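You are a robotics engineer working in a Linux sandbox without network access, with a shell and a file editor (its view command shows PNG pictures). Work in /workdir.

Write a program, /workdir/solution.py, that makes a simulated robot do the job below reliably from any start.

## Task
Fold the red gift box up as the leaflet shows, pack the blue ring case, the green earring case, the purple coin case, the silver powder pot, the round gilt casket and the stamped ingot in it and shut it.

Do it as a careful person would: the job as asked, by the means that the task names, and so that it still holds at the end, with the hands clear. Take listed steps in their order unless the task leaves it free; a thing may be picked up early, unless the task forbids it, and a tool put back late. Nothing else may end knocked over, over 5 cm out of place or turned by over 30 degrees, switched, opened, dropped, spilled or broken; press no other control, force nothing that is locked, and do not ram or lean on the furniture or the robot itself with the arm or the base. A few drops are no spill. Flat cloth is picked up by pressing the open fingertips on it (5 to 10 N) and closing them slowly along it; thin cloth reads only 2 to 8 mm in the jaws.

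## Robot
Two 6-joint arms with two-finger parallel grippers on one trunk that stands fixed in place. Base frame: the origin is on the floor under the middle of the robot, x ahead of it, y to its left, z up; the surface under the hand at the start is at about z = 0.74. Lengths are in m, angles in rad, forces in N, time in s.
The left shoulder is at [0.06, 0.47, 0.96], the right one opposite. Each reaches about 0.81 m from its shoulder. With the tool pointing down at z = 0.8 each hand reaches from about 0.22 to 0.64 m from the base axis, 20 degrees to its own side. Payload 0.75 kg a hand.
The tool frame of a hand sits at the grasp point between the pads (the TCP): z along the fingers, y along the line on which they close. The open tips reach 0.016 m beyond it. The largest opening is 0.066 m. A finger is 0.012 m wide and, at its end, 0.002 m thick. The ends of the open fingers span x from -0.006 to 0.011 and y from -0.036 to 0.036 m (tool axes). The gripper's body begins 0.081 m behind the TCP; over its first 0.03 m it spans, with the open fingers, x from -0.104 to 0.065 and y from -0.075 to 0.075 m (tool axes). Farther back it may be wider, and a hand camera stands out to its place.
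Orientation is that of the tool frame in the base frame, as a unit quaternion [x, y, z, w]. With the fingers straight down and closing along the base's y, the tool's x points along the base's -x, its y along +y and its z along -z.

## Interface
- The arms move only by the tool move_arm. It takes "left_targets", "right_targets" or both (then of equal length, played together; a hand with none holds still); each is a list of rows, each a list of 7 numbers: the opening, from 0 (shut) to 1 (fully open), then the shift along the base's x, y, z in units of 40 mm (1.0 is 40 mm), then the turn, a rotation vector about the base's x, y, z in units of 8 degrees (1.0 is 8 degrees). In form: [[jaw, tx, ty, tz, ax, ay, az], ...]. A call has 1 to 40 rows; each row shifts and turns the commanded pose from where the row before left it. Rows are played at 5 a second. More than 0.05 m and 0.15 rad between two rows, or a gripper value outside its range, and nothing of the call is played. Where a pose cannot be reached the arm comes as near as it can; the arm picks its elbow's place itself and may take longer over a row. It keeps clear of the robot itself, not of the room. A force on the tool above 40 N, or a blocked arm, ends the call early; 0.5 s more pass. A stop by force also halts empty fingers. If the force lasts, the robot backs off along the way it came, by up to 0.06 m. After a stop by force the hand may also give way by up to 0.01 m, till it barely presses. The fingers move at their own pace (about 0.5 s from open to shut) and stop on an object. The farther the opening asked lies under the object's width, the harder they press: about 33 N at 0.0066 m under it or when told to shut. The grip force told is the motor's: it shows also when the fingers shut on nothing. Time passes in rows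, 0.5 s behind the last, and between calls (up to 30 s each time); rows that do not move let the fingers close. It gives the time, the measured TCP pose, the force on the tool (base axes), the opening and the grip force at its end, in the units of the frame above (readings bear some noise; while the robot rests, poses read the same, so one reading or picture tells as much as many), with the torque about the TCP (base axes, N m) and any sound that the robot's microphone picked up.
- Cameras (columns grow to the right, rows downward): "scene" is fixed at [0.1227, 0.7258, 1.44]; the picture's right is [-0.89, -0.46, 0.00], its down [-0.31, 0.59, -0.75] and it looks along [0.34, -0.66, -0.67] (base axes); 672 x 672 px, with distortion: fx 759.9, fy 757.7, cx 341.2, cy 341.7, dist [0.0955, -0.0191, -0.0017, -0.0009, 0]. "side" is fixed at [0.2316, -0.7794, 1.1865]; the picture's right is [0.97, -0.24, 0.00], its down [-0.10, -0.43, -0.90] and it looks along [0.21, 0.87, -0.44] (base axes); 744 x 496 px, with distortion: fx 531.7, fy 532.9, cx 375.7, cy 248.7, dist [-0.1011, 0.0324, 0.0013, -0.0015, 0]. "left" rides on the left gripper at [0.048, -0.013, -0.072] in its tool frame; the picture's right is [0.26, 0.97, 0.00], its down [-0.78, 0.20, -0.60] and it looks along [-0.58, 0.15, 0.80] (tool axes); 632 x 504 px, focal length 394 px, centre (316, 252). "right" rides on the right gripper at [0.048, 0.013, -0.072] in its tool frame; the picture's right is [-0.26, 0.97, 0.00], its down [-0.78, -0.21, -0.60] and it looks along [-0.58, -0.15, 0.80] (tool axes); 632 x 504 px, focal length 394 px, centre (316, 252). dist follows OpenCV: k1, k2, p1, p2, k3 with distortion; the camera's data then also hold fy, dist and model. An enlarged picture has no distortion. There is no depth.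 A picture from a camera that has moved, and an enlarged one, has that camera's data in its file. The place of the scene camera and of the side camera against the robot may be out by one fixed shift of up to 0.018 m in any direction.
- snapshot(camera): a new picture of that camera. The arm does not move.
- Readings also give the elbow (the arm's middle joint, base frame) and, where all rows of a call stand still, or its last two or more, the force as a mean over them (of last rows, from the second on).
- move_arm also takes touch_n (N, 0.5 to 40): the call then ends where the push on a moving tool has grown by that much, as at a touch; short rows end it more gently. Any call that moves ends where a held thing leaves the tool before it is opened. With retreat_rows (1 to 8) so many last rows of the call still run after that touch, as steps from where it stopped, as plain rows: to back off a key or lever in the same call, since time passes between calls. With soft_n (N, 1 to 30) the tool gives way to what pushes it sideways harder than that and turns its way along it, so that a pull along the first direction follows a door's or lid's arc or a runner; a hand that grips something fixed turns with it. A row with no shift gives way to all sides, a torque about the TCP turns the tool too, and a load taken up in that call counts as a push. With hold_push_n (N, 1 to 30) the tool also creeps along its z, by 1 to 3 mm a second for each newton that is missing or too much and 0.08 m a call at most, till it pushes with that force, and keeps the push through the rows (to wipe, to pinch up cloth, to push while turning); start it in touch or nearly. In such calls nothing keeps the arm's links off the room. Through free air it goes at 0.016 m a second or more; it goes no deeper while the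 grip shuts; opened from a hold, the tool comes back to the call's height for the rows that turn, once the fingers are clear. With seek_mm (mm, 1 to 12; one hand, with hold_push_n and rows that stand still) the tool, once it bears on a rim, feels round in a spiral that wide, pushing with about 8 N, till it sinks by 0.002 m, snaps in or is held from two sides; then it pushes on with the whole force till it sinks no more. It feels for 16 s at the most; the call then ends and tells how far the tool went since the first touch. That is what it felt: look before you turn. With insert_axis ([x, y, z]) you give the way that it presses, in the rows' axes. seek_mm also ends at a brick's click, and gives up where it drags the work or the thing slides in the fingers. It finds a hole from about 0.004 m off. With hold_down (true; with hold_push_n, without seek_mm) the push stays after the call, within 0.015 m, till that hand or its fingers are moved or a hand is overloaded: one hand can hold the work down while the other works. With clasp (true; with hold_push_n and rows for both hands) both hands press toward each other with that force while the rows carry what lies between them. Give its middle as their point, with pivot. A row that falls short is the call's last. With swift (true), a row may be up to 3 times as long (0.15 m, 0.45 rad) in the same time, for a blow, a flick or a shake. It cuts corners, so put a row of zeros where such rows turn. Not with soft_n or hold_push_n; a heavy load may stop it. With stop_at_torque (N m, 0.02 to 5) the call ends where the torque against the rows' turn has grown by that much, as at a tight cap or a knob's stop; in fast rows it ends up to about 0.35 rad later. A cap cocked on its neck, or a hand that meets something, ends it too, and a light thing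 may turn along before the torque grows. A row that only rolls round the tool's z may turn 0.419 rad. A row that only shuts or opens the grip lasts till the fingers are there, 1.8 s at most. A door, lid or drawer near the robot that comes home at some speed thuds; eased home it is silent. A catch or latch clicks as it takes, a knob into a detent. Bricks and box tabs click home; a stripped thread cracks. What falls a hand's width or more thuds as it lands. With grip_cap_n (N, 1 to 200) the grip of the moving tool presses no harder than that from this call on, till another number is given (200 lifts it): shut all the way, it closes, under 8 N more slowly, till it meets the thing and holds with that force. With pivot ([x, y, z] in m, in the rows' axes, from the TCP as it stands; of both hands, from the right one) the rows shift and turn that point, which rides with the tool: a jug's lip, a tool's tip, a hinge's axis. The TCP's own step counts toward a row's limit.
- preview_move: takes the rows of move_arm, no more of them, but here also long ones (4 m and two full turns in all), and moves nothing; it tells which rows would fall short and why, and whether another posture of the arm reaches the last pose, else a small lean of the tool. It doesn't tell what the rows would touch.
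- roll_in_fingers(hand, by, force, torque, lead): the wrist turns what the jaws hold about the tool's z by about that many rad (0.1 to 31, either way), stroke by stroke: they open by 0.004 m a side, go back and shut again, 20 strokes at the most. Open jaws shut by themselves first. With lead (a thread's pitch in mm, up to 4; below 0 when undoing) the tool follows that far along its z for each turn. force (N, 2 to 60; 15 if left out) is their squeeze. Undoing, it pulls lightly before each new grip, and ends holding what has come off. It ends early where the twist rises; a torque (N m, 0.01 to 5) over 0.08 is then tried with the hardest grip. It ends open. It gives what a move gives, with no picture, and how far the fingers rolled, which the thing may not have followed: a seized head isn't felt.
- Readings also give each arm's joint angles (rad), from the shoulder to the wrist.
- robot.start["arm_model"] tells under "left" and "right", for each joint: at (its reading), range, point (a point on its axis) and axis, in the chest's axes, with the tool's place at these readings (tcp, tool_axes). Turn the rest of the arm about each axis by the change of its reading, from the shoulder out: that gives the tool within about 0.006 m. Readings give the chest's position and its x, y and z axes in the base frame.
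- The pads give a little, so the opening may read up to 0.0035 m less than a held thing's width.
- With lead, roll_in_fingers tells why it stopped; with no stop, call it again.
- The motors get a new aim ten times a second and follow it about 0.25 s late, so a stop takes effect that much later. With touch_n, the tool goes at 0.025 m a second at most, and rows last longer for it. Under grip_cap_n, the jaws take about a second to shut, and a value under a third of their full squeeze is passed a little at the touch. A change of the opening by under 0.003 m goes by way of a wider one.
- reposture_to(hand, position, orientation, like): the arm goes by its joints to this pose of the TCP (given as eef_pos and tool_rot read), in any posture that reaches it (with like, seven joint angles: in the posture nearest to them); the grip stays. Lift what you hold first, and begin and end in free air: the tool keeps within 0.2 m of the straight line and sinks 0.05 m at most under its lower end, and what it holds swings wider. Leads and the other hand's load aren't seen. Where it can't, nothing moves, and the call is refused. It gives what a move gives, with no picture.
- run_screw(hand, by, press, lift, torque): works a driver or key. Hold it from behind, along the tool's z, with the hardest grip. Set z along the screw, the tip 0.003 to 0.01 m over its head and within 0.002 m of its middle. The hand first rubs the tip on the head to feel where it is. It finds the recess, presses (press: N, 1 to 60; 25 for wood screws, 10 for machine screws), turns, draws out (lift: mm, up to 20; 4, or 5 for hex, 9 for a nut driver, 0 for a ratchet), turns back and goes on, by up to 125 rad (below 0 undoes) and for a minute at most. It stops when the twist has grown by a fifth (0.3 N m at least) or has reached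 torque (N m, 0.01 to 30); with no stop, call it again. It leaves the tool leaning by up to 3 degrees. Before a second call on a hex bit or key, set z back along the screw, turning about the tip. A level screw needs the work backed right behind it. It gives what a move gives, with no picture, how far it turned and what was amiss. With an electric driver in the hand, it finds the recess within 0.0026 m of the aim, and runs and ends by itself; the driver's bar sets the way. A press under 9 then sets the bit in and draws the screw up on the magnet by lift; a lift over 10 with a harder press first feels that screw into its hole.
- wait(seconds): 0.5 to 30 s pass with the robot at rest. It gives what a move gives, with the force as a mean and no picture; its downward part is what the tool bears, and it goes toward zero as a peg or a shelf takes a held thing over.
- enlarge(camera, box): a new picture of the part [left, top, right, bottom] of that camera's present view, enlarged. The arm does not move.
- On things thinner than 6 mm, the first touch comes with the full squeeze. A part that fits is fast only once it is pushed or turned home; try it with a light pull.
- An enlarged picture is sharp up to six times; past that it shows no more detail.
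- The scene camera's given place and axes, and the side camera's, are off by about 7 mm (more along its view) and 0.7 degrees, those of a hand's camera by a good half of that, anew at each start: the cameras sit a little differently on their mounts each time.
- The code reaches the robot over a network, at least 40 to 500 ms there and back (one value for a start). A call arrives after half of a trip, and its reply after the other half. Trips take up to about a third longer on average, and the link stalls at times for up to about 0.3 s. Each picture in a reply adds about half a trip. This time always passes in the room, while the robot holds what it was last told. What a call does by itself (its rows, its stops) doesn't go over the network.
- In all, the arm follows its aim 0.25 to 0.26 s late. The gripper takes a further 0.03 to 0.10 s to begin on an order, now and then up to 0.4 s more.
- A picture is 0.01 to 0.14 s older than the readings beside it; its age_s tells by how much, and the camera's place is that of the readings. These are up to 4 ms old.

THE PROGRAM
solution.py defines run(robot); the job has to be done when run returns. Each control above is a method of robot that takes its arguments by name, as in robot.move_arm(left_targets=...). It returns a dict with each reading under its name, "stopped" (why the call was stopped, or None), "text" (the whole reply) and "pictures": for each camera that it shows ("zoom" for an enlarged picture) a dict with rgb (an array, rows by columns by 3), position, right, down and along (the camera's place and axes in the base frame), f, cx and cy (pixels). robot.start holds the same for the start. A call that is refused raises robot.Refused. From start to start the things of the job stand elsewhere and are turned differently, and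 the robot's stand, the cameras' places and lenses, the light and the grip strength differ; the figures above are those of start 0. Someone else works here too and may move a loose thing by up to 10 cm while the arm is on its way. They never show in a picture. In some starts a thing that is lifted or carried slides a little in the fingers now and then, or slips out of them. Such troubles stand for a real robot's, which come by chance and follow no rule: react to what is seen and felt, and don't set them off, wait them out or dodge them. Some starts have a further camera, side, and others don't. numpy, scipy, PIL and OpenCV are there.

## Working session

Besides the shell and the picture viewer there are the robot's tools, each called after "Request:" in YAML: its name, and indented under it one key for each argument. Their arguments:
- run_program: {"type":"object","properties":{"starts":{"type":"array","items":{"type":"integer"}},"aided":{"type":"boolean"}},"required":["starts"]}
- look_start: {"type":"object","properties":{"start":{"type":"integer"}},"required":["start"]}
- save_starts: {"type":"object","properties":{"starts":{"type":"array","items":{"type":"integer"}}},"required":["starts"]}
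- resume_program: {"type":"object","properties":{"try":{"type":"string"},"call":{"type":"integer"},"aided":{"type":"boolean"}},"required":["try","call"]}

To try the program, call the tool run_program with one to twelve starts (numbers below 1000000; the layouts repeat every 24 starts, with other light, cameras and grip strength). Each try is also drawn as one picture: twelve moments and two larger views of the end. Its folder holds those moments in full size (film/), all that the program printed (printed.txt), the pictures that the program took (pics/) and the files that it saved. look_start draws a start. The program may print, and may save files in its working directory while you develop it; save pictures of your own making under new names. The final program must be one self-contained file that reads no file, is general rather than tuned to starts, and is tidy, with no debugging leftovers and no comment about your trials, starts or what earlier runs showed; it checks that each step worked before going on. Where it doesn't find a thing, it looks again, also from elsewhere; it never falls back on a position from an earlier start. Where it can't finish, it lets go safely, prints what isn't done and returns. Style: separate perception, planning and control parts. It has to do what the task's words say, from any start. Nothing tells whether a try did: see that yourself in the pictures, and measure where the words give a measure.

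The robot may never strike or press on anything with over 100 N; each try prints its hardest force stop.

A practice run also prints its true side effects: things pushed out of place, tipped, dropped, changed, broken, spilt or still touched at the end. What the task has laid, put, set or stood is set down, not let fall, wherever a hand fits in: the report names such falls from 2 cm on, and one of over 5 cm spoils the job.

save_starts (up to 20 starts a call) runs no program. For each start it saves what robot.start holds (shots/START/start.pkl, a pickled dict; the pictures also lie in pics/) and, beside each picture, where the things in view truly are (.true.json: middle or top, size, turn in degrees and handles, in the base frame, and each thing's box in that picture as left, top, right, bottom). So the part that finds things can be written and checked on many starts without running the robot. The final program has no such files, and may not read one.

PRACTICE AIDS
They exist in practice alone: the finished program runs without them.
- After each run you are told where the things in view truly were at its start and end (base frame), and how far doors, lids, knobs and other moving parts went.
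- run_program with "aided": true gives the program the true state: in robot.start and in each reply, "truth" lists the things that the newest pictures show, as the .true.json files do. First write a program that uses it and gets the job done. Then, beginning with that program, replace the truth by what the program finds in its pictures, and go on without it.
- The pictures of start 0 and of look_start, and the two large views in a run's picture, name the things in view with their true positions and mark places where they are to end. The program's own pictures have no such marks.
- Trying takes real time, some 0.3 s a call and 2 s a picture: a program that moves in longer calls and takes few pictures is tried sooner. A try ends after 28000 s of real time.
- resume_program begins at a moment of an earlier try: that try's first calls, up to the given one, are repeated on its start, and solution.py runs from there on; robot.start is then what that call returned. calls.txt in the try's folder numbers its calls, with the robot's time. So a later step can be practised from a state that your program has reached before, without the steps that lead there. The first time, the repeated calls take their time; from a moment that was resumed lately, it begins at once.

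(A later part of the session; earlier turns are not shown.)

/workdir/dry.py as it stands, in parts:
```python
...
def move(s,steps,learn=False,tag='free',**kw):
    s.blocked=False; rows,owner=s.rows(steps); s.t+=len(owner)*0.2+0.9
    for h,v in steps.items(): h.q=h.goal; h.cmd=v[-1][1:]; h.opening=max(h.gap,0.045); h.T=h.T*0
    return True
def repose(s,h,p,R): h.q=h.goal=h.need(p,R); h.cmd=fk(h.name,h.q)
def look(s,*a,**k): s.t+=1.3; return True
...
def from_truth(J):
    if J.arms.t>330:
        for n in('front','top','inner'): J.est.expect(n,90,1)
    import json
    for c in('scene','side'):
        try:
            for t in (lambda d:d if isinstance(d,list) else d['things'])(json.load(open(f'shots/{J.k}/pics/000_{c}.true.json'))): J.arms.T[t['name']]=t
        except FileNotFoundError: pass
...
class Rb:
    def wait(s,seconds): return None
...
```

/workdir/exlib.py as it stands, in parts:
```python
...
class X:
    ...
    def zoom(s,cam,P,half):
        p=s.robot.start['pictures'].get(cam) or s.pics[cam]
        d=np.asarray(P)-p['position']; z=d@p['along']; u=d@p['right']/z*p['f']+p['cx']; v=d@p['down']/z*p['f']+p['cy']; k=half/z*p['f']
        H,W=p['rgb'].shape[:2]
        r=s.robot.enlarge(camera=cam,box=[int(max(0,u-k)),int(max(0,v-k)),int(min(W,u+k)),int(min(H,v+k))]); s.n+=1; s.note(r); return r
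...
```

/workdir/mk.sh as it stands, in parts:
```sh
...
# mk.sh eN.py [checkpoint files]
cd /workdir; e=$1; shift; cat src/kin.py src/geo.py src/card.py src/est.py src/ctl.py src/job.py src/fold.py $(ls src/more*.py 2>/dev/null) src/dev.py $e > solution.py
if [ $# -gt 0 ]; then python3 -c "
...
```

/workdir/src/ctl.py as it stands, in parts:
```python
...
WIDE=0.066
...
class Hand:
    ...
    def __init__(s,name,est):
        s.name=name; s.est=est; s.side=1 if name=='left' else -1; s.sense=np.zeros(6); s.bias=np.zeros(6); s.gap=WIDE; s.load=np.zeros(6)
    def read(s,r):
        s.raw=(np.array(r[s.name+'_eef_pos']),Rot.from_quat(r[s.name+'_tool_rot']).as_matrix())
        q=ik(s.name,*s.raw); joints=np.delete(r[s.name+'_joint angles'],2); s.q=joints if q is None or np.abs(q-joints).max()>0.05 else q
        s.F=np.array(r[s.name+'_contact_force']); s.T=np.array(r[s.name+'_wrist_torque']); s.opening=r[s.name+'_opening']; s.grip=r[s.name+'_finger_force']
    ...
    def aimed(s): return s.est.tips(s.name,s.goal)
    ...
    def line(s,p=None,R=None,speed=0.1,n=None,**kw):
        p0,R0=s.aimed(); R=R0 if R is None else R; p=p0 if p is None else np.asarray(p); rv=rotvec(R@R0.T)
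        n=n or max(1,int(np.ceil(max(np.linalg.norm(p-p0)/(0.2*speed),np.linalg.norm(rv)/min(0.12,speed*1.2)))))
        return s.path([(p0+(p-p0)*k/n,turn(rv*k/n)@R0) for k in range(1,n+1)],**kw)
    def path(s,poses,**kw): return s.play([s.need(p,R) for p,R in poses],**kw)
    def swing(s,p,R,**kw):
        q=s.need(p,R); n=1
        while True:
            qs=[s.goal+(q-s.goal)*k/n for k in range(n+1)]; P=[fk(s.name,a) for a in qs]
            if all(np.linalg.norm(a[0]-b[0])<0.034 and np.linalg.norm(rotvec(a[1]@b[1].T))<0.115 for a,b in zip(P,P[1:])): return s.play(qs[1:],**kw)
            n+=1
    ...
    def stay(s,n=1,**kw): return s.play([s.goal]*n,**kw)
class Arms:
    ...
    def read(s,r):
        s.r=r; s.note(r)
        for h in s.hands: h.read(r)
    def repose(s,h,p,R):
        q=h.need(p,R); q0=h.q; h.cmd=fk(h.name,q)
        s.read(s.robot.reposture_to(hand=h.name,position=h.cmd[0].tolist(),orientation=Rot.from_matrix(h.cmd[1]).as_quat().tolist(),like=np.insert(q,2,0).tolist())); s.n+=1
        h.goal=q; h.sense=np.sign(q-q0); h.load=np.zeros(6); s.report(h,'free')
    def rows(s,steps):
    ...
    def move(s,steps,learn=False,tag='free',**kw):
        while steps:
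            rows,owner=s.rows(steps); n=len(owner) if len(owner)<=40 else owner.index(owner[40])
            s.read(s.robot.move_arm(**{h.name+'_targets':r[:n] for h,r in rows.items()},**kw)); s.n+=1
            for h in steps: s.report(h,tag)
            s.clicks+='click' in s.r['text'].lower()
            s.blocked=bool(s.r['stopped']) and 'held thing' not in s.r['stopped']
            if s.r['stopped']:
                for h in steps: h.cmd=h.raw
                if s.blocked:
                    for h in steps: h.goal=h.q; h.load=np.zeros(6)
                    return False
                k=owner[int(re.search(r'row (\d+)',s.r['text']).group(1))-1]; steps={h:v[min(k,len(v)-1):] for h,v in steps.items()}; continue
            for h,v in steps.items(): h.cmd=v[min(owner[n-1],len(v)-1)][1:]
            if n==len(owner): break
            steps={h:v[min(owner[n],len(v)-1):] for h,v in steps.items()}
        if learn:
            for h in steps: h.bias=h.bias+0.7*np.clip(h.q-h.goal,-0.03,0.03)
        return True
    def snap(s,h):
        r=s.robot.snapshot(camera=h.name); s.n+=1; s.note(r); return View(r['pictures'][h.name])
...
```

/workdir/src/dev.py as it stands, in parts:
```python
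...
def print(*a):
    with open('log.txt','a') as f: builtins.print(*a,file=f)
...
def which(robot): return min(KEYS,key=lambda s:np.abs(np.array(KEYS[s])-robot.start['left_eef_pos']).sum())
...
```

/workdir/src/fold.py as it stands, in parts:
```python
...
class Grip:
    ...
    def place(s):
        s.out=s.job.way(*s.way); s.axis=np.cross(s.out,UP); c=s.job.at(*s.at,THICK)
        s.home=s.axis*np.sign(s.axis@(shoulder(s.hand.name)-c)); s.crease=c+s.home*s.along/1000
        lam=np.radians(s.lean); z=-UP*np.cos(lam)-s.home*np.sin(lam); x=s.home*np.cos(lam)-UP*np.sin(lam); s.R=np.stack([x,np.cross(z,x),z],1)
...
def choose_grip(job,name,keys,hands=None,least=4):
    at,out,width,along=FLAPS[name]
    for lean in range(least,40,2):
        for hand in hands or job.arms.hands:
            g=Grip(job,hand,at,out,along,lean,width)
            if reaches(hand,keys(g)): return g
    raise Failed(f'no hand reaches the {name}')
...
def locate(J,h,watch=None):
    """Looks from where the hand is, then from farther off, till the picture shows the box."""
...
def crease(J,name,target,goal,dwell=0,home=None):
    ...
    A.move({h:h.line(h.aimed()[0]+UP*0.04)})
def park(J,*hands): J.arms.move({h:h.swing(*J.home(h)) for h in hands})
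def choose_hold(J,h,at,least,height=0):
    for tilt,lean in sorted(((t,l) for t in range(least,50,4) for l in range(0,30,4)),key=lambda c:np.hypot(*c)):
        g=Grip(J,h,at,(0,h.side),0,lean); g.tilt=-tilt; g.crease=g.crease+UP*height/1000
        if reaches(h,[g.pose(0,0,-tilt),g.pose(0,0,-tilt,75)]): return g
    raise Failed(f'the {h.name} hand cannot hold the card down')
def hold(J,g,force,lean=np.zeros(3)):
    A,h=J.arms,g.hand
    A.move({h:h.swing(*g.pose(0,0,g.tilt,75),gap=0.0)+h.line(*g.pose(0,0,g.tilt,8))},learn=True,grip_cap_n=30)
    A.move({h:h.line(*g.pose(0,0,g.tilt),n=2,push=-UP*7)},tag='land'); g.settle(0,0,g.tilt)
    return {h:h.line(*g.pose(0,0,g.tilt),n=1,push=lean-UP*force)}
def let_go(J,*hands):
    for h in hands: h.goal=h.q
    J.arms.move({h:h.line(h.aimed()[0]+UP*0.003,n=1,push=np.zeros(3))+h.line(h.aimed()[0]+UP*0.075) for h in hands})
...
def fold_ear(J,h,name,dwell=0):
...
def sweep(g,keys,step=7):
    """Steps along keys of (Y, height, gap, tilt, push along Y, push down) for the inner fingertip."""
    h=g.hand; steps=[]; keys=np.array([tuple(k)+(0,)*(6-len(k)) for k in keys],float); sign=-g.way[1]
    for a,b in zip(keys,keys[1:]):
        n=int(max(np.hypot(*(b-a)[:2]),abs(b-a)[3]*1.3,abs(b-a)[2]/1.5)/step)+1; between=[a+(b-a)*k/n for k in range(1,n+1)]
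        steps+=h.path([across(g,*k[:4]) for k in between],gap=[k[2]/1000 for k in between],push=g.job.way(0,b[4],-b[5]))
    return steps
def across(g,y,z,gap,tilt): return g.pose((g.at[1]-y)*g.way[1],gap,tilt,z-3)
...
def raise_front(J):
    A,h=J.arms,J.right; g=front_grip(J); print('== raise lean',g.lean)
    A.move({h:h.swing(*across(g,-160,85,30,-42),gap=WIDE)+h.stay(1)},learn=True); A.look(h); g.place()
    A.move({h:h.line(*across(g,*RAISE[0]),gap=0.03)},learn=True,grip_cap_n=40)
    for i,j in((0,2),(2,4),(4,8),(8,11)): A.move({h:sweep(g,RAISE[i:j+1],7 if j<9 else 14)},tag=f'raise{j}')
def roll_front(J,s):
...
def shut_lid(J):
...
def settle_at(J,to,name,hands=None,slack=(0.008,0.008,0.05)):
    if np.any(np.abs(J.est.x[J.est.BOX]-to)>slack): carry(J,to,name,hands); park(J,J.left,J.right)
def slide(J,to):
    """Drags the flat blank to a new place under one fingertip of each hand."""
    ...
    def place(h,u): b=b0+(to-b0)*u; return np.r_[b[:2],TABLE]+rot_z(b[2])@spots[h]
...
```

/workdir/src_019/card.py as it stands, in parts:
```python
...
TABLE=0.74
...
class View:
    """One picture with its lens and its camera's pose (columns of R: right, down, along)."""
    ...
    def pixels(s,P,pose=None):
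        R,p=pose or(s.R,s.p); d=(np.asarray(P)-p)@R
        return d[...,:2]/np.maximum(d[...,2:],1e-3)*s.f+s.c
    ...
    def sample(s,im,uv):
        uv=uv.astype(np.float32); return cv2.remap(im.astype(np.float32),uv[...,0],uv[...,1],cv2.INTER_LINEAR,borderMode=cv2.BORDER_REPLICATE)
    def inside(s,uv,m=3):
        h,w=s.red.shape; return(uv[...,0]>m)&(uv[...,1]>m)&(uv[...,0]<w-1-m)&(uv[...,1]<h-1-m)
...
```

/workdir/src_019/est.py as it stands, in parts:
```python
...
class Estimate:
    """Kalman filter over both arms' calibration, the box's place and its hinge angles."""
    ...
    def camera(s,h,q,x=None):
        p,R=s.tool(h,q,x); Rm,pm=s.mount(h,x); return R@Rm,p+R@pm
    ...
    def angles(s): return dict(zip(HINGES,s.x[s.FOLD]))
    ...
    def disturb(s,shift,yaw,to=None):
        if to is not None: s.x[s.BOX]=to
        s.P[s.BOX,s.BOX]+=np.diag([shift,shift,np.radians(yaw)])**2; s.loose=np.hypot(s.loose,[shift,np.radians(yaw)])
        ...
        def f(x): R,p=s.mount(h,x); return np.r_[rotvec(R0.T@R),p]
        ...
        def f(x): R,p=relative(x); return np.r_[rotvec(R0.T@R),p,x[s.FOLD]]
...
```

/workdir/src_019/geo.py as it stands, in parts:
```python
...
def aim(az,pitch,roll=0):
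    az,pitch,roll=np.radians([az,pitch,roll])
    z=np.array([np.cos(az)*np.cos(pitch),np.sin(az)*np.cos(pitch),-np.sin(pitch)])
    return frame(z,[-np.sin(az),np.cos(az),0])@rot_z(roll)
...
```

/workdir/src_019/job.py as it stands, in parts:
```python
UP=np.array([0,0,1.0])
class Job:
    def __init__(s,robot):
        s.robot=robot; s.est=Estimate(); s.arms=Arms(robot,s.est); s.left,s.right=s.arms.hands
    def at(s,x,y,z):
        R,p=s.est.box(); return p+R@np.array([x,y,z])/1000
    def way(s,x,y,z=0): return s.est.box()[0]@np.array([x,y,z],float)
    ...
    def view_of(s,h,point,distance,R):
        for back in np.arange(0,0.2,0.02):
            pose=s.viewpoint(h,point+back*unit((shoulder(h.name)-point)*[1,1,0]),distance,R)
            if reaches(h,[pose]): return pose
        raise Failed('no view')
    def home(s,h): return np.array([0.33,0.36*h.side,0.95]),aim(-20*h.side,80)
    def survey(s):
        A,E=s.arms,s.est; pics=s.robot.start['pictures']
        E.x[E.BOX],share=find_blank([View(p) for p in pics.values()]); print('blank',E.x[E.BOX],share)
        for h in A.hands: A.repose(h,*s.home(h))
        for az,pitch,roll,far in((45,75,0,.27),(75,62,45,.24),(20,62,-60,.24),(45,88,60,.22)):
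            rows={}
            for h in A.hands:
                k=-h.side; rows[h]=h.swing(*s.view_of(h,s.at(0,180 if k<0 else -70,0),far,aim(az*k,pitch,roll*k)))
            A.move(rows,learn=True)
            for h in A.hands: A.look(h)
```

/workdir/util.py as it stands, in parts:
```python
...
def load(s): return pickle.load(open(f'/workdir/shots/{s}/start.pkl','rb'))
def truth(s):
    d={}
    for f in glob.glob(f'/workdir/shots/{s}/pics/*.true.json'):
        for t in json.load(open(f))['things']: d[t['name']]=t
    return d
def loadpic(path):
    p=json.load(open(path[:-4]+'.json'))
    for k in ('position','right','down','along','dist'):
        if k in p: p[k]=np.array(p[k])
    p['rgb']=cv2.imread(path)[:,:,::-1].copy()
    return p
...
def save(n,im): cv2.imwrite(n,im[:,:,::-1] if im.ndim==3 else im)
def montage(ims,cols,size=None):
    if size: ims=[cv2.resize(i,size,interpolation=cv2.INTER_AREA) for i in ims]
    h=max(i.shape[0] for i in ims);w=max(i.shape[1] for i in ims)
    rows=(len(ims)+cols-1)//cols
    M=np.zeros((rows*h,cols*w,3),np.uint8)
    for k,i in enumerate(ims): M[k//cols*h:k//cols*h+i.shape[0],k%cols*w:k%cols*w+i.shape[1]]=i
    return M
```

```bash
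cd /workdir && python3 -c "
import util,json
t=util.truth(0)
for k,v in t.items():
    v=dict(v); v.pop('box',None); print(json.dumps(v)[:420])
"; ls tmp | head -50; ls runs | tail -12
```

```text
{"name": "red gift box", "centre": [0.438, -0.005, 0.741], "size": [0.193, 0.138, 0.003], "yaw": 19.0, "tilt": 0, "foot_top_z": [0.74, 0.743]}
{"name": "blue ring case", "centre": [0.552, 0.461, 0.75], "size": [0.038, 0.038, 0.02], "yaw": 47.0, "tilt": 0, "foot_top_z": [0.74, 0.76]}
{"name": "red gift box inside", "top": [0.438, -0.004, 0.743], "size": [0.166, 0.101], "yaw": 19.0}
{"name": "green earring case", "centre": [0.59, 0.241, 0.749], "size": [0.046, 0.032, 0.018], "yaw": -49.0, "tilt": 0, "foot_top_z": [0.74, 0.758]}
{"name": "purple coin case", "centre": [0.335, -0.35, 0.748], "size": [0.04, 0.04, 0.016], "yaw": 166.0, "tilt": 0, "foot_top_z": [0.74, 0.756]}
{"name": "silver powder pot", "centre": [0.438, 0.351, 0.75], "size": [0.04, 0.04, 0.02], "yaw": -133.0, "tilt": 0, "foot_top_z": [0.74, 0.76]}
{"name": "round gilt casket", "centre": [0.392, -0.256, 0.75], "size": [0.037, 0.037, 0.02], "yaw": -58.0, "tilt": 0, "foot_top_z": [0.74, 0.76]}
{"name": "stamped ingot", "centre": [0.494, -0.247, 0.748], "size": [0.05, 0.024, 0.016], "yaw": -142.0, "tilt": 0, "foot_top_z": [0.74, 0.756]}
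{"name": "red gift box left front ear", "centre": [0.356, -0.134, 0.741], "handles": [[0.372, -0.153, 0.741]], "moves": "turns", "axis": [-0.95, -0.33, 0.0], "pivot": [0.346, -0.107, 0.741], "now": -0.0, "shut_open": [90.0, 0.0]}
{"name": "red gift box left side", "centre": [0.325, -0.044, 0.741], "moves": "turns", "axis": [-0.33, 0.95, 0.0], "pivot": [0.347, -0.037, 0.741], "now": 0.0, "shut_open": [90.0, 0.0]}
{"name": "red gift box left lid wing", "centre": [0.275, 0.132, 0.741], "handles": [[0.259, 0.138, 0.741]], "moves": "turns", "axis": [-0.33, 0.95, 0.0], "pivot": [0.293, 0.135, 0.741], "now": 0.0, "shut_open": [90.0, 0.0]}
{"name": "red gift box lid", "centre": [0.38, 0.165, 0.741], "moves": "turns", "axis": [0.95, 0.33, 0.0], "pivot": [0.401, 0.105, 0.741], "now": -0.0, "shut_open": [90.0, 0.0]}
{"name": "red gift box left back ear", "centre": [0.295, 0.043, 0.741], "handles": [[0.297, 0.065, 0.741]], "moves": "turns", "axis": [0.95, 0.33, 0.0], "pivot": [0.303, 0.018, 0.741], "now": 0.0, "shut_open": [90.0, 0.0]}
{"name": "red gift box back wall", "centre": [0.408, 0.082, 0.741], "moves": "turns", "axis": [0.95, 0.33, 0.0], "pivot": [0.416, 0.06, 0.741], "now": -0.0, "shut_open": [90.0, 0.0]}
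{"name": "red gift box lid flap", "centre": [0.353, 0.244, 0.741], "handles": [[0.349, 0.255, 0.741]], "moves": "turns", "axis": [0.95, 0.33, 0.0], "pivot": [0.359, 0.226, 0.741], "now": 0.0, "shut_open": [90.0, 0.0]}
{"name": "red gift box front wall", "centre": [0.469, -0.093, 0.741], "moves": "turns", "axis": [-0.95, -0.33, 0.0], "pivot": [0.461, -0.071, 0.741], "now": -0.0, "shut_open": [90.0, 0.0]}
cal.pkl
cal1.txt
cal10.png
cal15.png
cal17.png
m.png
m1.png
m2.png
o15
019_start3
019_start7
020_start10
020_start12
020_start13
020_start15
020_start16
020_start17
020_start19
020_start20
020_start3
020_start7
```

View /workdir/start0/pics/000_side.png

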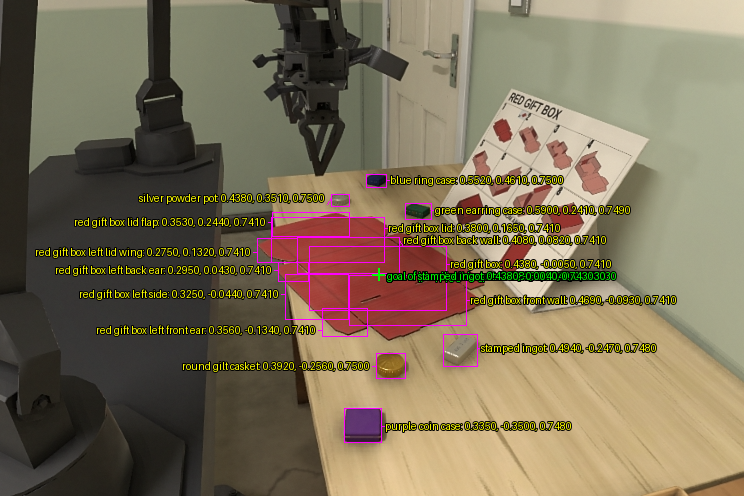

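```bash
cd /workdir && cat rp.py lib.py dry.py ts.py st.py mz.py; ls runs/020_start7 | head -30; ls runs/020_start7/pics | head -30
```

```text
# offline replay of the looks of an old run (log-driven)
from lib import *
import sys,re,time,os
d=glob.glob(f'runs/{sys.argv[1]}*')[0]; D=[json.loads(l) for l in open(d+'/data.jsonl')]
T={int(l.split()[0]):float(l.split()[1]) for l in open(d+'/calls.txt')}
pics=[f for f in sorted(glob.glob(d+'/pics/*.png')) if f.endswith(('left.png','right.png')) and '/000_' not in f]
L=open(d+'/log.txt').read().split('\n'); E=Estimate(); name=None; k=0; ims=[]
for i,l in enumerate(L):
    nums=lambda l:np.array(re.findall(r'-?\d+\.\d*',l),float)
    if l.startswith('blank'): E.x[E.BOX]=nums(l)[:3]
    if l.startswith('   felt'): E.disturb(0.006,2,nums(l)[:3])
    if l.startswith('== '): name=l.split()[1]
    m=re.match(r'#(\d+) look (.)',l)
    if not m: continue
    n=int(m[1]); h={'l':'left','r':'right'}[m[2]]; q=np.array([r for r in D if r['h']==h and r['t']<=T[n]+0.01][-1]['q']); v=View(loadpic(pics[k])); k+=1; watch=None
    if L[i+1].startswith('   guess'): E.disturb(0.008,2.5); E.expect(name,float(L[i+1].split()[1]),30); watch=name
    elif 'pinch' in L[i-1]: E.disturb(0.002,1); E.expect(name,83,30); E.expect('side'+name[-1],E.angles()['side'+name[-1]],4); watch=name
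    t=time.time(); E.see_fingers(h,v,0.066); ok=E.see_box(h,q,v,watch); b=E.x[E.BOX]
    print(n,h[0],ok,E.info,E.own,f'{time.time()-t:.1f}s B[{b[0]:.4f} {b[1]:.4f} {np.degrees(b[2]):.1f}]',watch,f'{E.shown[1][watch]:.0f}' if watch else '','|',l.split('|')[1][:60])
    if not ok: ims.append(overlay(v,*E.shown))
if ims: save('tmp/m.png',montage(ims[:6],3,(505,403)))
import os
for f in ('kin','geo','card','est','ctl','job','fold'): exec(open(f'/workdir/src/{f}.py').read())
from util import *
np.set_printoptions(precision=3,suppress=True,linewidth=200)
def overlay(v,cam,angles,k=1,info=None):
    im=cv2.resize(v.rgb,None,fx=k,fy=k,interpolation=cv2.INTER_CUBIC).copy()
    idx,uv,n=outline(v,cam,panel_poses(angles))
    for p in uv: cv2.circle(im,tuple(np.round(((p+0.5)*k-0.5)*16).astype(int).tolist()),16,(0,255,255),-1,cv2.LINE_AA,4)
    return im
# kinematic dry run of an experiment: ideal robot, no vision
import sys,builtins
src=open('solution.py').read(); G={}; exec(src,G); globals().update({k:v for k,v in G.items() if k!='print'})
STARTS={0:(.438,-.005,19),1:(.475,.004,-6),2:(.425,.047,-24),3:(.447,-.121,-11),4:(.447,-.114,13),5:(.456,-.042,3),6:(.455,-.005,2),7:(.461,-.071,20),8:(.455,.085,25),9:(.419,-.042,7),10:(.429,-.106,-8),11:(.479,.035,2),12:(.473,-.032,22),13:(.467,-.121,14),14:(.454,-.03,-10),15:(.455,-.056,7),16:(.433,-.053,17),17:(.425,-.102,-8),18:(.467,-.01,10),19:(.431,-.095,25),20:(.45,-.073,-2),21:(.431,-.061,13),22:(.485,.01,-6),23:(.439,.069,-11)}
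import util
out=[]; G['print']=lambda *a:out.append(' '.join(map(str,a)))
def move(s,steps,learn=False,tag='free',**kw):
    s.blocked=False; rows,owner=s.rows(steps); s.t+=len(owner)*0.2+0.9
    for h,v in steps.items(): h.q=h.goal; h.cmd=v[-1][1:]; h.opening=max(h.gap,0.045); h.T=h.T*0
    return True
def repose(s,h,p,R): h.q=h.goal=h.need(p,R); h.cmd=fk(h.name,h.q)
def look(s,*a,**k): s.t+=1.3; return True
Arms.move=move; Arms.repose=repose; Arms.look=look; Arms.zoom=lambda *a:None; Arms.t=0
def from_truth(J):
    if J.arms.t>330:
        for n in('front','top','inner'): J.est.expect(n,90,1)
    import json
    for c in('scene','side'):
        try:
            for t in (lambda d:d if isinstance(d,list) else d['things'])(json.load(open(f'shots/{J.k}/pics/000_{c}.true.json'))): J.arms.T[t['name']]=t
        except FileNotFoundError: pass
G['from_truth']=from_truth; Arms.snap=lambda *a:None; Arms.dump=lambda *a:None
class Rb:
    def wait(s,seconds): return None
_read=Arms.read
Arms.read=lambda s,r:r and _read(s,r)
Arms.report=lambda *a:None
for k in map(int,sys.argv[1:]) if len(sys.argv)>1 else STARTS:
    r=Rb(); r.start=util.load(k); x,y,a=STARTS[k]; G['find_blank']=lambda v:(np.array([x,y,np.radians(a)]),1); r.start['pictures']={}; r.start['text']=''; out.clear()
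    G['run'](r); print(k,' '.join(l[3:].replace(' lean ',':').replace(' left','L').replace(' right','R').split('[')[0] for l in out if l.startswith('==')),[l[-150:] for l in out if 'Traceback' in l or 'FAILED' in l or 'Error' in l or 'Failed' in l])
import re,sys
run,key=sys.argv[1],sys.argv[2]
for s in sys.argv[3:]:
    out=[];last=None
    for l in open(f'runs/{run}_start{s}/log.txt'):
        if l.startswith('=='): out.append('|'+l.split()[1])
        elif '|' in l:
            m=re.search(r'(?<![a-z])'+re.escape(key)+r'=(-?\d+)',l.split('|')[1])
            if m and m.group(1)!=last: last=m.group(1); out.append(l.split()[1][:2]+last)
    print(s,key,' '.join(out)[:620])
import re,glob,sys
for d in sorted(glob.glob(f'runs/{sys.argv[1]}_start*'),key=lambda d:int(d.split('start')[1])):
    out=[];cur=None
    for l in open(d+'/log.txt'):
        m=re.match(r'== (side.|wing.|flap|inner) (\w)\w* lean (\d+)',l)
        if m: cur=m.group(1); out.append(f'\n    {cur}{m.group(2)}{m.group(3)}:'); continue
        if l.startswith('== ') and 'carry' not in l: cur=None
        if not cur: continue
        if l.startswith('   lever'): lv=l.split()[1]+'/'+l.split()[3]
        m=re.match(r'#\d+ shut . e\[\S+ \S+ (\S+)\].*F\[\S+ \S+ (\S+)\] o(\S+) g(\d+)',l)
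        if m: out.append(f' P({lv} F{m.group(2)} o{float(m.group(3)):.0f} g{m.group(4)})')
        if re.match(r'#\d+ dwell',l): a=re.search(re.escape(cur)+r'=(-?\d+)',l.split('|')[1]); out.append(f' W{a.group(1) if a else "?"}')
        if 'passed its limit' in l: out.append('!')
        if 'VISION' in l: out.append('V')
        if re.match(r'#\d+ look . True|#\d+ look . \(',l) or ' look ' in l and 'False' not in l:
            a=re.search(re.escape(cur)+r'=(-?\d+)',l.split('|')[0]); out.append(f'>{a.group(1) if a else 0}')
    print(d[5:],''.join(out))
import sys,glob,os,subprocess
from util import *
d=subprocess.check_output('/workdir/last.sh').decode().strip()
args=sys.argv[1:]
cols=3;size=440;g=0.8;kinds=['zoom'];sel=None
for a in args:
    k,v=a.split('=')
    if k=='d': d=glob.glob(f'/workdir/runs/{v}*')[0]
    if k=='c': cols=int(v)
    if k=='s': size=int(v)
    if k=='g': g=float(v)
    if k=='k': kinds=v.split(',')
    if k=='i': sel=eval(v)
fs=sorted(f for f in glob.glob(d+'/pics/*.png') if f.split('_')[-1][:-4] in kinds and not os.path.basename(f).startswith('000'))
if kinds==['film']: fs=sorted(glob.glob(d+'/film/*.png'))
print(len(fs),'pics')
if sel is not None: fs=[fs[i] for i in sel if i<len(fs)]
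ims=[]
for f in fs:
    i=cv2.imread(f)[:,:,::-1]; k=size/max(i.shape[:2]); i=cv2.resize(i,None,fx=k,fy=k,interpolation=cv2.INTER_AREA)
    i=(255*(i/255.)**g).astype(np.uint8); cv2.putText(i,os.path.basename(f)[:-4],(4,16),0,0.5,(0,0,255),1); ims.append(i)
save('/workdir/tmp/m.png',montage(ims,cols))
calls.txt
data.jsonl
film
film.png
log.txt
looks.pkl
ov_004_left.jpg
ov_005_right.jpg
ov_007_left.jpg
ov_008_right.jpg
ov_010_left.jpg
ov_011_right.jpg
ov_013_left.jpg
ov_014_right.jpg
ov_020_left.jpg
ov_021_right.jpg
ov_024_left.jpg
ov_030_left.jpg
ov_038_left.jpg
ov_044_left.jpg
ov_050_left.jpg
ov_057_left.jpg
ov_060_left.jpg
ov_069_left.jpg
ov_079_left.jpg
ov_090_left.jpg
ov_096_left.jpg
ov_102_left.jpg
ov_109_left.jpg
ov_115_left.jpg
000_left.json
000_left.png
000_right.json
000_right.png
000_scene.json
000_scene.png
000_side.json
000_side.png
005_left.json
005_left.png
006_right.json
006_right.png
009_left.json
009_left.png
010_right.json
010_right.png
013_left.json
013_left.png
014_right.json
014_right.png
017_left.json
017_left.png
018_right.json
018_right.png
026_left.json
026_left.png
027_right.json
027_right.png
031_left.json
031_left.png
```

```bash
cd /workdir && python3 -c "
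from util import *
ims=[]
for s in (3,7,8,13,20,23,26,30,33,35,36,39):
    d=load(s); i=d['pictures']['scene']['rgb']; i=cv2.resize(np.asarray(i),(380,380),interpolation=cv2.INTER_AREA); cv2.putText(i,str(s)+(' side' if 'side' in d['pictures'] else ''),(5,20),0,0.6,(0,0,255),2); ims.append(i)
save('tmp/m.png',montage(ims,4))"
```

```text
(no output)
```

View /workdir/tmp/m.png

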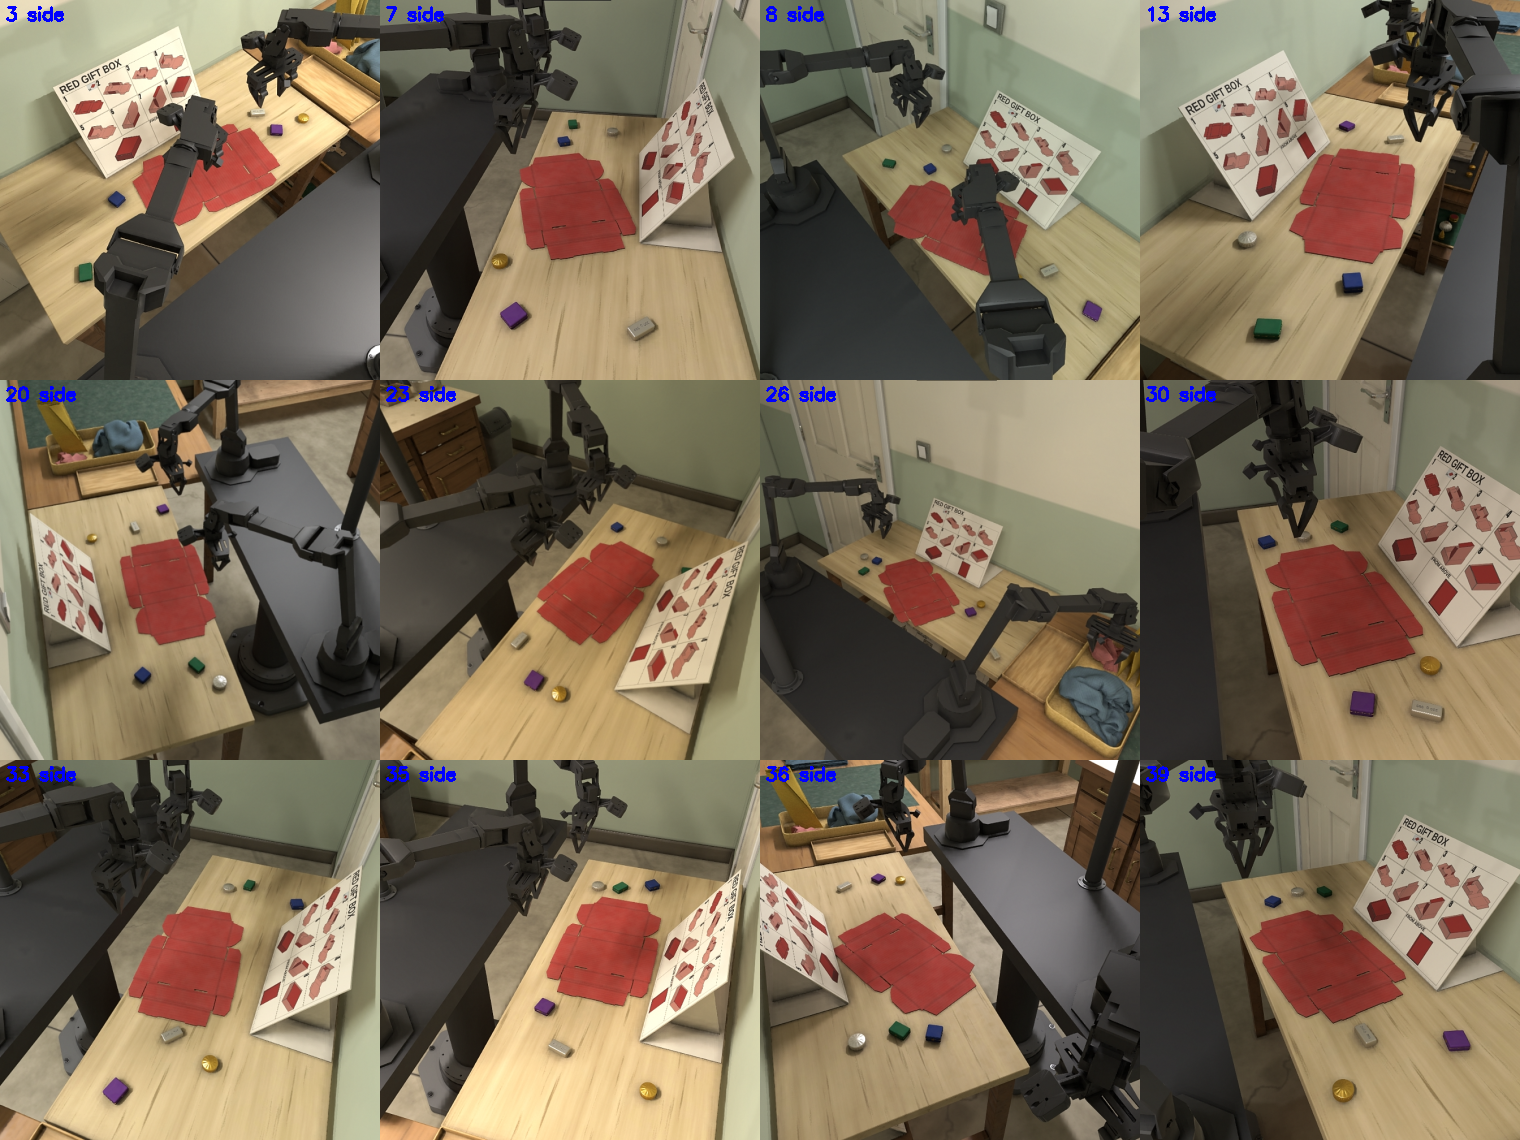

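```bash
cd /workdir
cat > src/more1.py <<'EOF'
def find_table_edge(shots):
    """The table's near edge as x = a + b*y, from (view, camera pose) pairs."""
    xs=np.arange(0.235,0.385,0.001); ys=np.arange(-0.46,0.46,0.004); X,Y=np.meshgrid(xs,ys); P=np.stack([X,Y,np.full_like(X,TABLE)],-1); total=np.zeros(X.shape,np.float32)
    for v,cam in shots:
        uv=v.pixels(P,cam); im=np.log(v.sample(v.rgb,uv)+8); ok=v.inside(uv)&((P-cam[1])@cam[0][:,2]>0.05)&(v.sample(v.red,uv)<0.1)
        near,far=np.roll(im,3,1),np.roll(im,-3,1); wood=(far[...,0]-far[...,2]>0.12)&(far[...,1]>np.log(75))
        step=np.clip((far-near)@[0.5,0.5,0]+1.5*((far-near)@[1,0,-1]),0,0.6)*wood*np.roll(ok,3,1)*np.roll(ok,-3,1)
        total[:,3:-3]+=step[:,3:-3]
    best=(0,)
    for b in np.arange(-0.06,0.061,0.004):
        score=cv2.warpAffine(total,np.array([[1,b*4,b*ys[0]*1000],[0,1,0]]),total.shape[::-1],flags=cv2.INTER_LINEAR|cv2.WARP_INVERSE_MAP).sum(0); score=cv2.blur(score[None],(5,1))[0]
        if score.max()>best[0]: best=(score.max(),xs[score.argmax()],b,np.median(score))
    return best
EOF
cat > tmp/te.py <<'EOF'
import sys; sys.path.insert(0,'/workdir')
from lib import *
exec(open('/workdir/src/more1.py').read())
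def looks(d):
    L=[]
    with open(d+'/looks.pkl','rb') as f:
        while True:
            try: L.append(pickle.load(f))
            except EOFError: break
    return L
ims=[]
for d in sorted(glob.glob('/workdir/runs/020_*')):
    L=looks(d); pics=[f for f in sorted(glob.glob(d+'/pics/*.png')) if f.endswith(('left.png','right.png')) and '/000_' not in f]
    E=Estimate(); E.__dict__.update(L[8]['est']); shots=[(View(loadpic(pics[k])),E.camera(L[k]['h'],L[k]['q'])) for k in range(8)]
    r=find_table_edge(shots); print(d[-8:],np.round(r,3),[np.round(find_table_edge(shots[k::2])[:3],3) for k in (0,1)])
EOF
python3 tmp/te.py
```

```text
_start10 [93.147  0.286 -0.004  1.497] [array([27.53 ,  0.285, -0.012]), array([71.533,  0.286,  0.   ])]
_start12 [60.827  0.281  0.012  4.535] [array([60.827,  0.281,  0.012]), array([18.613,  0.377, -0.06 ])]
_start13 [46.232  0.282  0.     2.631] [array([46.232,  0.282,  0.   ]), array([18.84 ,  0.352,  0.06 ])]
_start15 [34.657  0.278 -0.024  2.727] [array([28.11 ,  0.314,  0.06 ]), array([16.54 ,  0.329, -0.06 ])]
_start16 [68.663  0.281  0.016  4.631] [array([64.934,  0.274, -0.008]), array([18.74 ,  0.282,  0.02 ])]
_start17 [70.692  0.282  0.008  5.061] [array([11.725,  0.342, -0.048]), array([67.029,  0.282,  0.008])]
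_start19 [39.863  0.293  0.004  5.942] [array([24.464,  0.294,  0.   ]), array([16.415,  0.288, -0.024])]
_start20 [95.147  0.337  0.     2.821] [array([44.472,  0.337,  0.   ]), array([53.007,  0.336,  0.004])]
0_start3 [43.701  0.281  0.004  4.366] [array([12.659,  0.351,  0.06 ]), array([43.42 ,  0.281,  0.004])]
0_start7 [77.844  0.28   0.     2.829] [array([77.844,  0.28 ,  0.   ]), array([11.788,  0.333, -0.06 ])]
```

```bash
cd /workdir && cat runs/020_start*/log.txt | grep TEXT | sed -E 's/[0-9]+(\.[0-9]+)?/N/g' | sort | uniq -c | sort -rn | head -14 | cut -c1-260; python3 - <<'EOF'
import json,glob,numpy as np
from lib import *
# after a stop: how does the next free move's error look
for d in sorted(glob.glob('runs/020_start*'))[:3]:
    print(d, open(d+'/calls.txt').read().split('\n')[20][:200])
EOF
```

```text
    104    TEXT stopped in row N (left hand): the force on the tool passed its limit at N N (the readings are from after the stop); the commanded pose is now the measured one
     30    TEXT left hand out of reach, approached as far as the arm can: row N (row N: the arm would meet the robot's body; short by N m and N rad)
     14    TEXT stopped in row N (left hand): the held thing left the tool; the commanded pose is now the measured one
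     10    TEXT stopped in row N (right hand): the force on the tool passed its limit at N N (the readings are from after the stop); the commanded pose is now the measured one
      7    TEXT left hand out of reach, approached as far as the arm can: row N (row N: the arm is stretched; short by N m and N rad)
      7    TEXT left hand out of reach, approached as far as the arm can: row N (row N: joint N at its end (N is at the shoulder); short by N m and N rad)
      5    TEXT stopped in row N (right hand): the held thing left the tool; the commanded pose is now the measured one
      4    TEXT left hand out of reach, approached as far as the arm can: row N (row N: the arm can't take that pose from this posture; short by N m and N rad)
      3    TEXT heard: thud
runs/020_start10 21 49.5 s snapshot
runs/020_start12 21 43.7 s snapshot
runs/020_start13 21 56.1 s snapshot
```

```bash
cd /workdir && cp -r src src_020 && python3 - <<'EOF'
import re
p='src/ctl.py'; s=open(p).read()
s=s.replace("s.gap=WIDE; s.load=np.zeros(6)\n","s.gap=WIDE; s.load=np.zeros(6); s.slack=False; s.trusted=None\n")
s=s.replace("""        while steps:
            rows,owner""","""        while steps:
            steps={**{h:h.stay(1) for h in s.hands if h.slack},**steps}
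            for h in steps: h.slack=False
            rows,owner""")
s=s.replace("""                for h in steps: h.cmd=h.raw
                if s.blocked:
                    for h in steps: h.goal=h.q; h.load=np.zeros(6)
                    return False""","""                for h in s.hands: h.cmd=h.raw; h.slack=h not in steps or len(steps[h])==1 and len(steps)>1; h.trusted=h.bias if h.trusted is None else h.trusted
                if s.blocked:
                    for h in steps:
                        if not h.slack: h.goal=h.q; h.load=np.zeros(6)
                    return False""")
s=s.replace("h.goal=q; h.sense=np.sign(q-q0); h.load=np.zeros(6); s.report(h,'free')","h.goal=q; h.sense=np.sign(q-q0); h.load=np.zeros(6); h.slack=False; s.report(h,'free')\n        if h.trusted is not None: h.bias=h.trusted; h.trusted=None")
open(p,'w').write(s)
p='src/fold.py'; s=open(p).read()
s=s.replace("def park(J,*hands): J.arms.move({h:h.swing(*J.home(h)) for h in hands})","""def park(J,*hands):
    J.arms.move({h:h.swing(*J.home(h)) for h in hands})
    for h in hands:
        if h.trusted is not None: J.arms.repose(h,*J.home(h))""")
open(p,'w').write(s)
p='src/more1.py'; s=open(p).read()
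s=s.replace("for b in np.arange(-0.06,0.061,0.004):","for b in np.arange(-0.012,0.0121,0.004):")
s+='''
def front_point(front,r,out=0.0):
    a=np.radians(front); return np.array([-69,1.5])+r*np.array([-np.cos(a),np.sin(a)])+out*np.array([-np.sin(a),-np.cos(a)])
def clamp_key(front,top,short):
    e=np.radians(front+top); return(*(front_point(front,47)+short*np.array([-np.cos(e),np.sin(e)])),0,front+top-90)
def outer_key(y,z,gap,tilt): return y+gap*np.cos(np.radians(tilt)),z-gap*np.sin(np.radians(tilt)),gap,tilt
PLOUGH=[outer_key(y,z,30,-42) for y,z in((-182,34),(-180,6),(-154,6),(-149,24),(-139,45),(-124,62))]
def bend_keys(end): return [clamp_key(46,8,1),clamp_key(38,35,1.5),clamp_key(26,65,2),clamp_key(14,95,2.5),clamp_key(7,end,3)]
LOOSE=[outer_key(*k,66,-42) for k in((-150,75),(-136,22),(-124,4.5),(-110,4.5),(-104,20),(-96,31),(-84,37),(-72,36))]
for y,z,tilt in((-33,58,-42),(-32,45,-35),(-37,31,-24),(-46,22,-12),(-55,19,-3),(-60.5,19,0)): LOOSE.append((y,z,(y+70.5)/np.cos(np.radians(tilt)),tilt,0,3))
def bend_top(J,end):
    A,E,h=J.arms,J.est,J.right; keys=bend_keys(end); back=[keys[-1],clamp_key(12,85,2.5),clamp_key(16,64,2)]
    g=choose_grip(J,'front',lambda g:[across(g,*k[:4]) for k in PLOUGH+keys+[clamp_key(16,64,110)]],[h],0); print('== bend',g.lean,end)
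    A.move({h:h.swing(*across(g,-160,85,30,-42),gap=WIDE)+h.stay(1)},learn=True); A.look(h); g.place()
    A.move({h:h.line(*across(g,*PLOUGH[0]),gap=0.03)},learn=True,grip_cap_n=40)
    A.move({h:sweep(g,PLOUGH[:3])},tag='under'); A.move({h:sweep(g,PLOUGH[2:])},tag='plough')
    A.move({h:h.line(*across(g,*clamp_key(48,10,36)),gap=0.024)+h.line(*across(g,*keys[0]),speed=0.05,gap=0.018)},tag='astride'); A.zoom('side',J.at(0,-100,30),0.1)
    A.move({h:h.stay(4,gap=0)},tag='clamp')
    for i in range(4): A.move({h:sweep(g,keys[i:i+2],5)},tag=f'bend{i}')
    A.zoom('side',J.at(0,-100,30),0.1); A.read(J.robot.wait(seconds=1.5)); A.n+=1; A.report(h,'dwell')
    A.move({h:sweep(g,back)+h.stay(2,gap=0.03)+h.line(*across(g,*clamp_key(16,64,110)),gap=WIDE)},tag='off')
    E.disturb(0.004,1.5); from_truth(J); locate(J,h); A.zoom('side',J.at(0,-100,30),0.1)
def loose_roll(J):
    A,E,h=J.arms,J.est,J.right; keys=LOOSE; g=choose_grip(J,'front',lambda g:[across(g,*k[:4]) for k in keys],[h],0); print('== loose',g.lean)
    A.move({h:h.line(*across(g,*keys[0]),gap=WIDE)+sweep(g,keys[:2],14)},learn=True,grip_cap_n=40)
    for i,j in((1,3),(3,5),(5,7),(7,8),(8,9),(9,10),(10,11),(11,12),(12,13)):
        A.move({h:sweep(g,keys[i:j+1],6)},tag=f'roll{j}')
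        if A.blocked: break
    A.zoom('side',J.at(0,-69,30),0.1); y,z=keys[-1][:2]
    if not A.blocked:
        A.move({h:h.stay(5,gap=0)},tag='nip',grip_cap_n=10)
        A.move({h:h.line(*across(g,y-1,z-3,9,0),n=3,push=-UP*14)+h.stay(2)},tag='down')
        A.move({h:h.stay(4,gap=0,push=-UP*4)},tag='squeeze',grip_cap_n=30)
    h.goal=h.q; p,R=h.aimed()
    A.move({h:h.stay(2,push=np.zeros(3))+h.line(p+J.way(0,0.004),gap=0.034)+h.stay(1)+h.line(p+UP*0.085,gap=WIDE)},tag='off',grip_cap_n=30); A.zoom('side',J.at(0,-69,30),0.1)
    E.disturb(0.004,1.5)
def overview(J):
    A,E=J.arms,J.est
    for x,y,az,pitch,roll in((0.30,0.30,-25,100,0),(0.42,0.42,0,95,50),(0.44,0.22,-30,92,-55)):
        A.move({h:h.swing(np.array([x,y*h.side,0.97]),aim(az*h.side,pitch,roll*h.side)) for h in A.hands},learn=True)
        for h in A.hands: A.dump(h,'table'); J.shots.append((h.name,h.q,A.snap(h)))
'''
open(p,'w').write(s)
p='src/job.py'; s=open(p).read()
s=s.replace("s.left,s.right=s.arms.hands","s.left,s.right=s.arms.hands; s.shots=[]").replace("for h in A.hands: A.look(h)","for h in A.hands: s.shots.append((h.name,h.q,A.snap(h))); A.look(h,s.shots[-1][2])")
open(p,'w').write(s)
EOF
cat > e15.py <<'EOF'
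def stage(f,*a):
    try: f(*a)
    except Failed as e: print('FAILED',e)
def job(J):
    A,E=J.arms,J.est; L,R=A.hands; J.survey(); overview(J); P=J.P; B=(0.405,0.06,0)
    edge=find_table_edge([(v,E.camera(h,q)) for h,q,v in J.shots]); print('edge',edge); edge=edge[1]
    slide(J,np.array([edge+0.12,0.06,0])); park(J,L,R)
    crease(J,'side-',87,P['side'],4); park(J,L,R); settle_at(J,B,'side-')
    crease(J,'side+',87,P['side'],4,B); park(J,L,R); settle_at(J,(0.395,0.05,0),'side-',slack=(0.012,0.015,0.06))
    A.move(hold(J,choose_hold(J,R,(25,-150),28),14))
    for n in('bear-','bear+'): fold_ear(J,L,n,3)
    park(J,L); let_go(J,R); park(J,R); settle_at(J,(0.405,-0.06,0),'side-'); A.move(hold(J,choose_hold(J,L,(25,200),24),14))
    for n in('fear-','fear+'): fold_ear(J,R,n,3)
    park(J,R); let_go(J,L); park(J,L); settle_at(J,(0.405,-0.06,0),'side-',slack=(0.015,0.015,0.08))
    crease(J,'inner',14,0); park(J,L,R); settle_at(J,(0.405,-0.05,0),'side-',slack=(0.025,0.025,0.12))
    A.move(hold(J,choose_hold(J,L,(10,52),44),20,J.way(0,-2)))
    if P['top']: bend_top(J,P['top']); loose_roll(J)
    else: raise_front(J); roll_front(J,15)
    from_truth(J); print('clicks',A.clicks); park(J,R); let_go(J,L); park(J,L); a=E.angles()
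    if a['front']<80 or a['top']+a['inner']<150: return
    A.move({R:R.swing(*J.view_of(R,J.at(0,0,0),0.25,aim(45,75)))},learn=True); locate(J,R); park(J,R); settle_at(J,(edge+0.113,0.0,0),'side-',slack=(0.005,0.02,0.02))
    stage(crease,J,'wing-',*P['wing'],3); park(J,L,R); settle_at(J,(0.41,0,0),'side-',slack=(0.012,0.03,0.05))
    for n,t,g in(('wing+',*P['wing']),('flap',*P['flap'])): stage(crease,J,n,t,g,3); park(J,L,R)
    settle_at(J,(0.41,0,0),'side-',slack=(0.012,0.015,0.06))
    A.move(hold(J,choose_hold(J,R,(0,0),22),14)); stage(lift_lid,J); let_go(J,R); park(J,L,R); from_truth(J)
    for h in A.hands: A.move({h:h.swing(*J.view_of(h,J.at(0,0,0),0.27,aim(-45*h.side,75)))},learn=True); locate(J,h); park(J,h)
    shut_lid(J); park(J,L,R); A.read(J.robot.wait(seconds=5)); A.zoom('side',J.at(0,20,50),0.15); A.report(L,'end'); print('clicks',A.clicks)
def run(robot):
    J=Job(robot); J.k=which(robot); i=[0,2,5,6,8,9,11,14,20,23].index(J.k)
    J.P=dict(a1=11,a2=14,F=19,N=13,tilt=50,Fw=20,end=18,sw=33,ear=157,drag=6,pull=4,side=(154,160)[i//2%2],top=0 if i in(3,6) else(108,122)[i%2],flap=((92,168),(82,155))[i%2],wing=((88,166),(88,160))[i//5]); print(J.P)
    try: job(J)
    except Exception as e:
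        import traceback; print(traceback.format_exc()[-900:])
EOF
./mk.sh e15.py && python3 - <<'EOF'
s=open('dry.py').read()
if 'find_table_edge' not in s:
    s=s.replace("class Rb:","G['find_table_edge']=lambda v:(0,0.337 if r.k==20 else 0.281,0,0)\nclass Rb:").replace("r=Rb();","r=Rb(); r.k=k;").replace("if J.arms.t>330:","if J.arms.t>300:")
    open('dry.py','w').write(s)
EOF
python3 dry.py 0 2 5 6 8 9 11 14 20 23 2>&1 | cut -c1-700
```

```text
0 slide  side-L:4 side+L:10 bear-L (-1, 0, 0) bear+L (-1, 0, 0) carryL 0  fear-R (1, 0, 0) fear+R (1, 0, 0) innerR:4 bend 0 108 loose 0 carryL 0  wing-L:4 carryL 0  wing+L:4 flapL:4 lift lid 0 shut 0 0 []
2 slide  side-L:4 side+L:10 bear-L (-1, 0, 0) bear+L (-1, 0, 0) carryL 0  fear-R (1, 0, 0) fear+R (1, 0, 0) innerR:4 bend 0 122 loose 0 carryL 0  wing-L:4 carryL 0  wing+L:4 flapL:4 lift lid 0 shut 0 0 []
5 slide  side-L:4 side+L:10 bear-L (-1, 0, 0) bear+L (-1, 0, 0) carryL 0  fear-R (1, 0, 0) fear+R (1, 0, 0) innerR:4 bend 0 108 loose 0 carryL 0  wing-L:4 carryL 0  wing+L:4 flapL:4 lift lid 0 shut 0 0 []
6 slide  side-L:4 side+L:10 bear-L (-1, 0, 0) bear+L (-1, 0, 0) carryL 0  fear-R (1, 0, 0) fear+R (1, 0, 0) innerR:4 raise:0 roll 15 0 carryL 0  wing-L:4 carryL 0  wing+L:4 flapL:4 lift lid 0 shut 0 0 []
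8 slide  side-L:4 side+L:10 bear-L (-1, 0, 0) bear+L (-1, 0, 0) carryL 0  fear-R (1, 0, 0) fear+R (1, 0, 0) innerR:4 bend 0 108 loose 0 carryL 0  wing-L:4 carryL 0  wing+L:4 flapL:4 lift lid 0 shut 0 0 []
9 slide  side-L:4 side+L:10 bear-L (-1, 0, 0) bear+L (-1, 0, 0) carryL 0  fear-R (1, 0, 0) fear+R (1, 0, 0) innerR:4 bend 0 122 loose 0 carryL 0  wing-L:4 carryL 0  wing+L:4 flapL:4 lift lid 0 shut 0 0 []
11 slide  side-L:4 side+L:10 bear-L (-1, 0, 0) bear+L (-1, 0, 0) carryL 0  fear-R (1, 0, 0) fear+R (1, 0, 0) innerR:4 raise:0 roll 15 0 carryL 0  wing-L:4 carryL 0  wing+L:4 flapL:4 lift lid 0 shut 0 0 []
14 slide  side-L:4 side+L:10 bear-L (-1, 0, 0) bear+L (-1, 0, 0) carryL 0  fear-R (1, 0, 0) fear+R (1, 0, 0) innerR:4 bend 0 122 loose 0 carryL 0  wing-L:4 carryL 0  wing+L:4 flapL:4 lift lid 0 shut 0 0 []
20 slide  side-L:16 carryL 0  side+L:12 bear-L (-1, 0, 0) bear+L (-1, 0, 0) carryL 0  fear-R (1, 0, 0) fear+R (1, 0, 0) innerR:4 bend 0 108 loose 0 carryL 0  wing-L:4 carryL 0  wing+L:4 flapL:4 lift lid 0 shut 0 0 []
23 slide  side-L:4 side+L:10 bear-L (-1, 0, 0) bear+L (-1, 0, 0) carryL 0  fear-R (1, 0, 0) fear+R (1, 0, 0) innerR:4 bend 0 122 loose 0 carryL 0  wing-L:4 carryL 0  wing+L:4 flapL:4 lift lid 0 shut 0 0 []
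```

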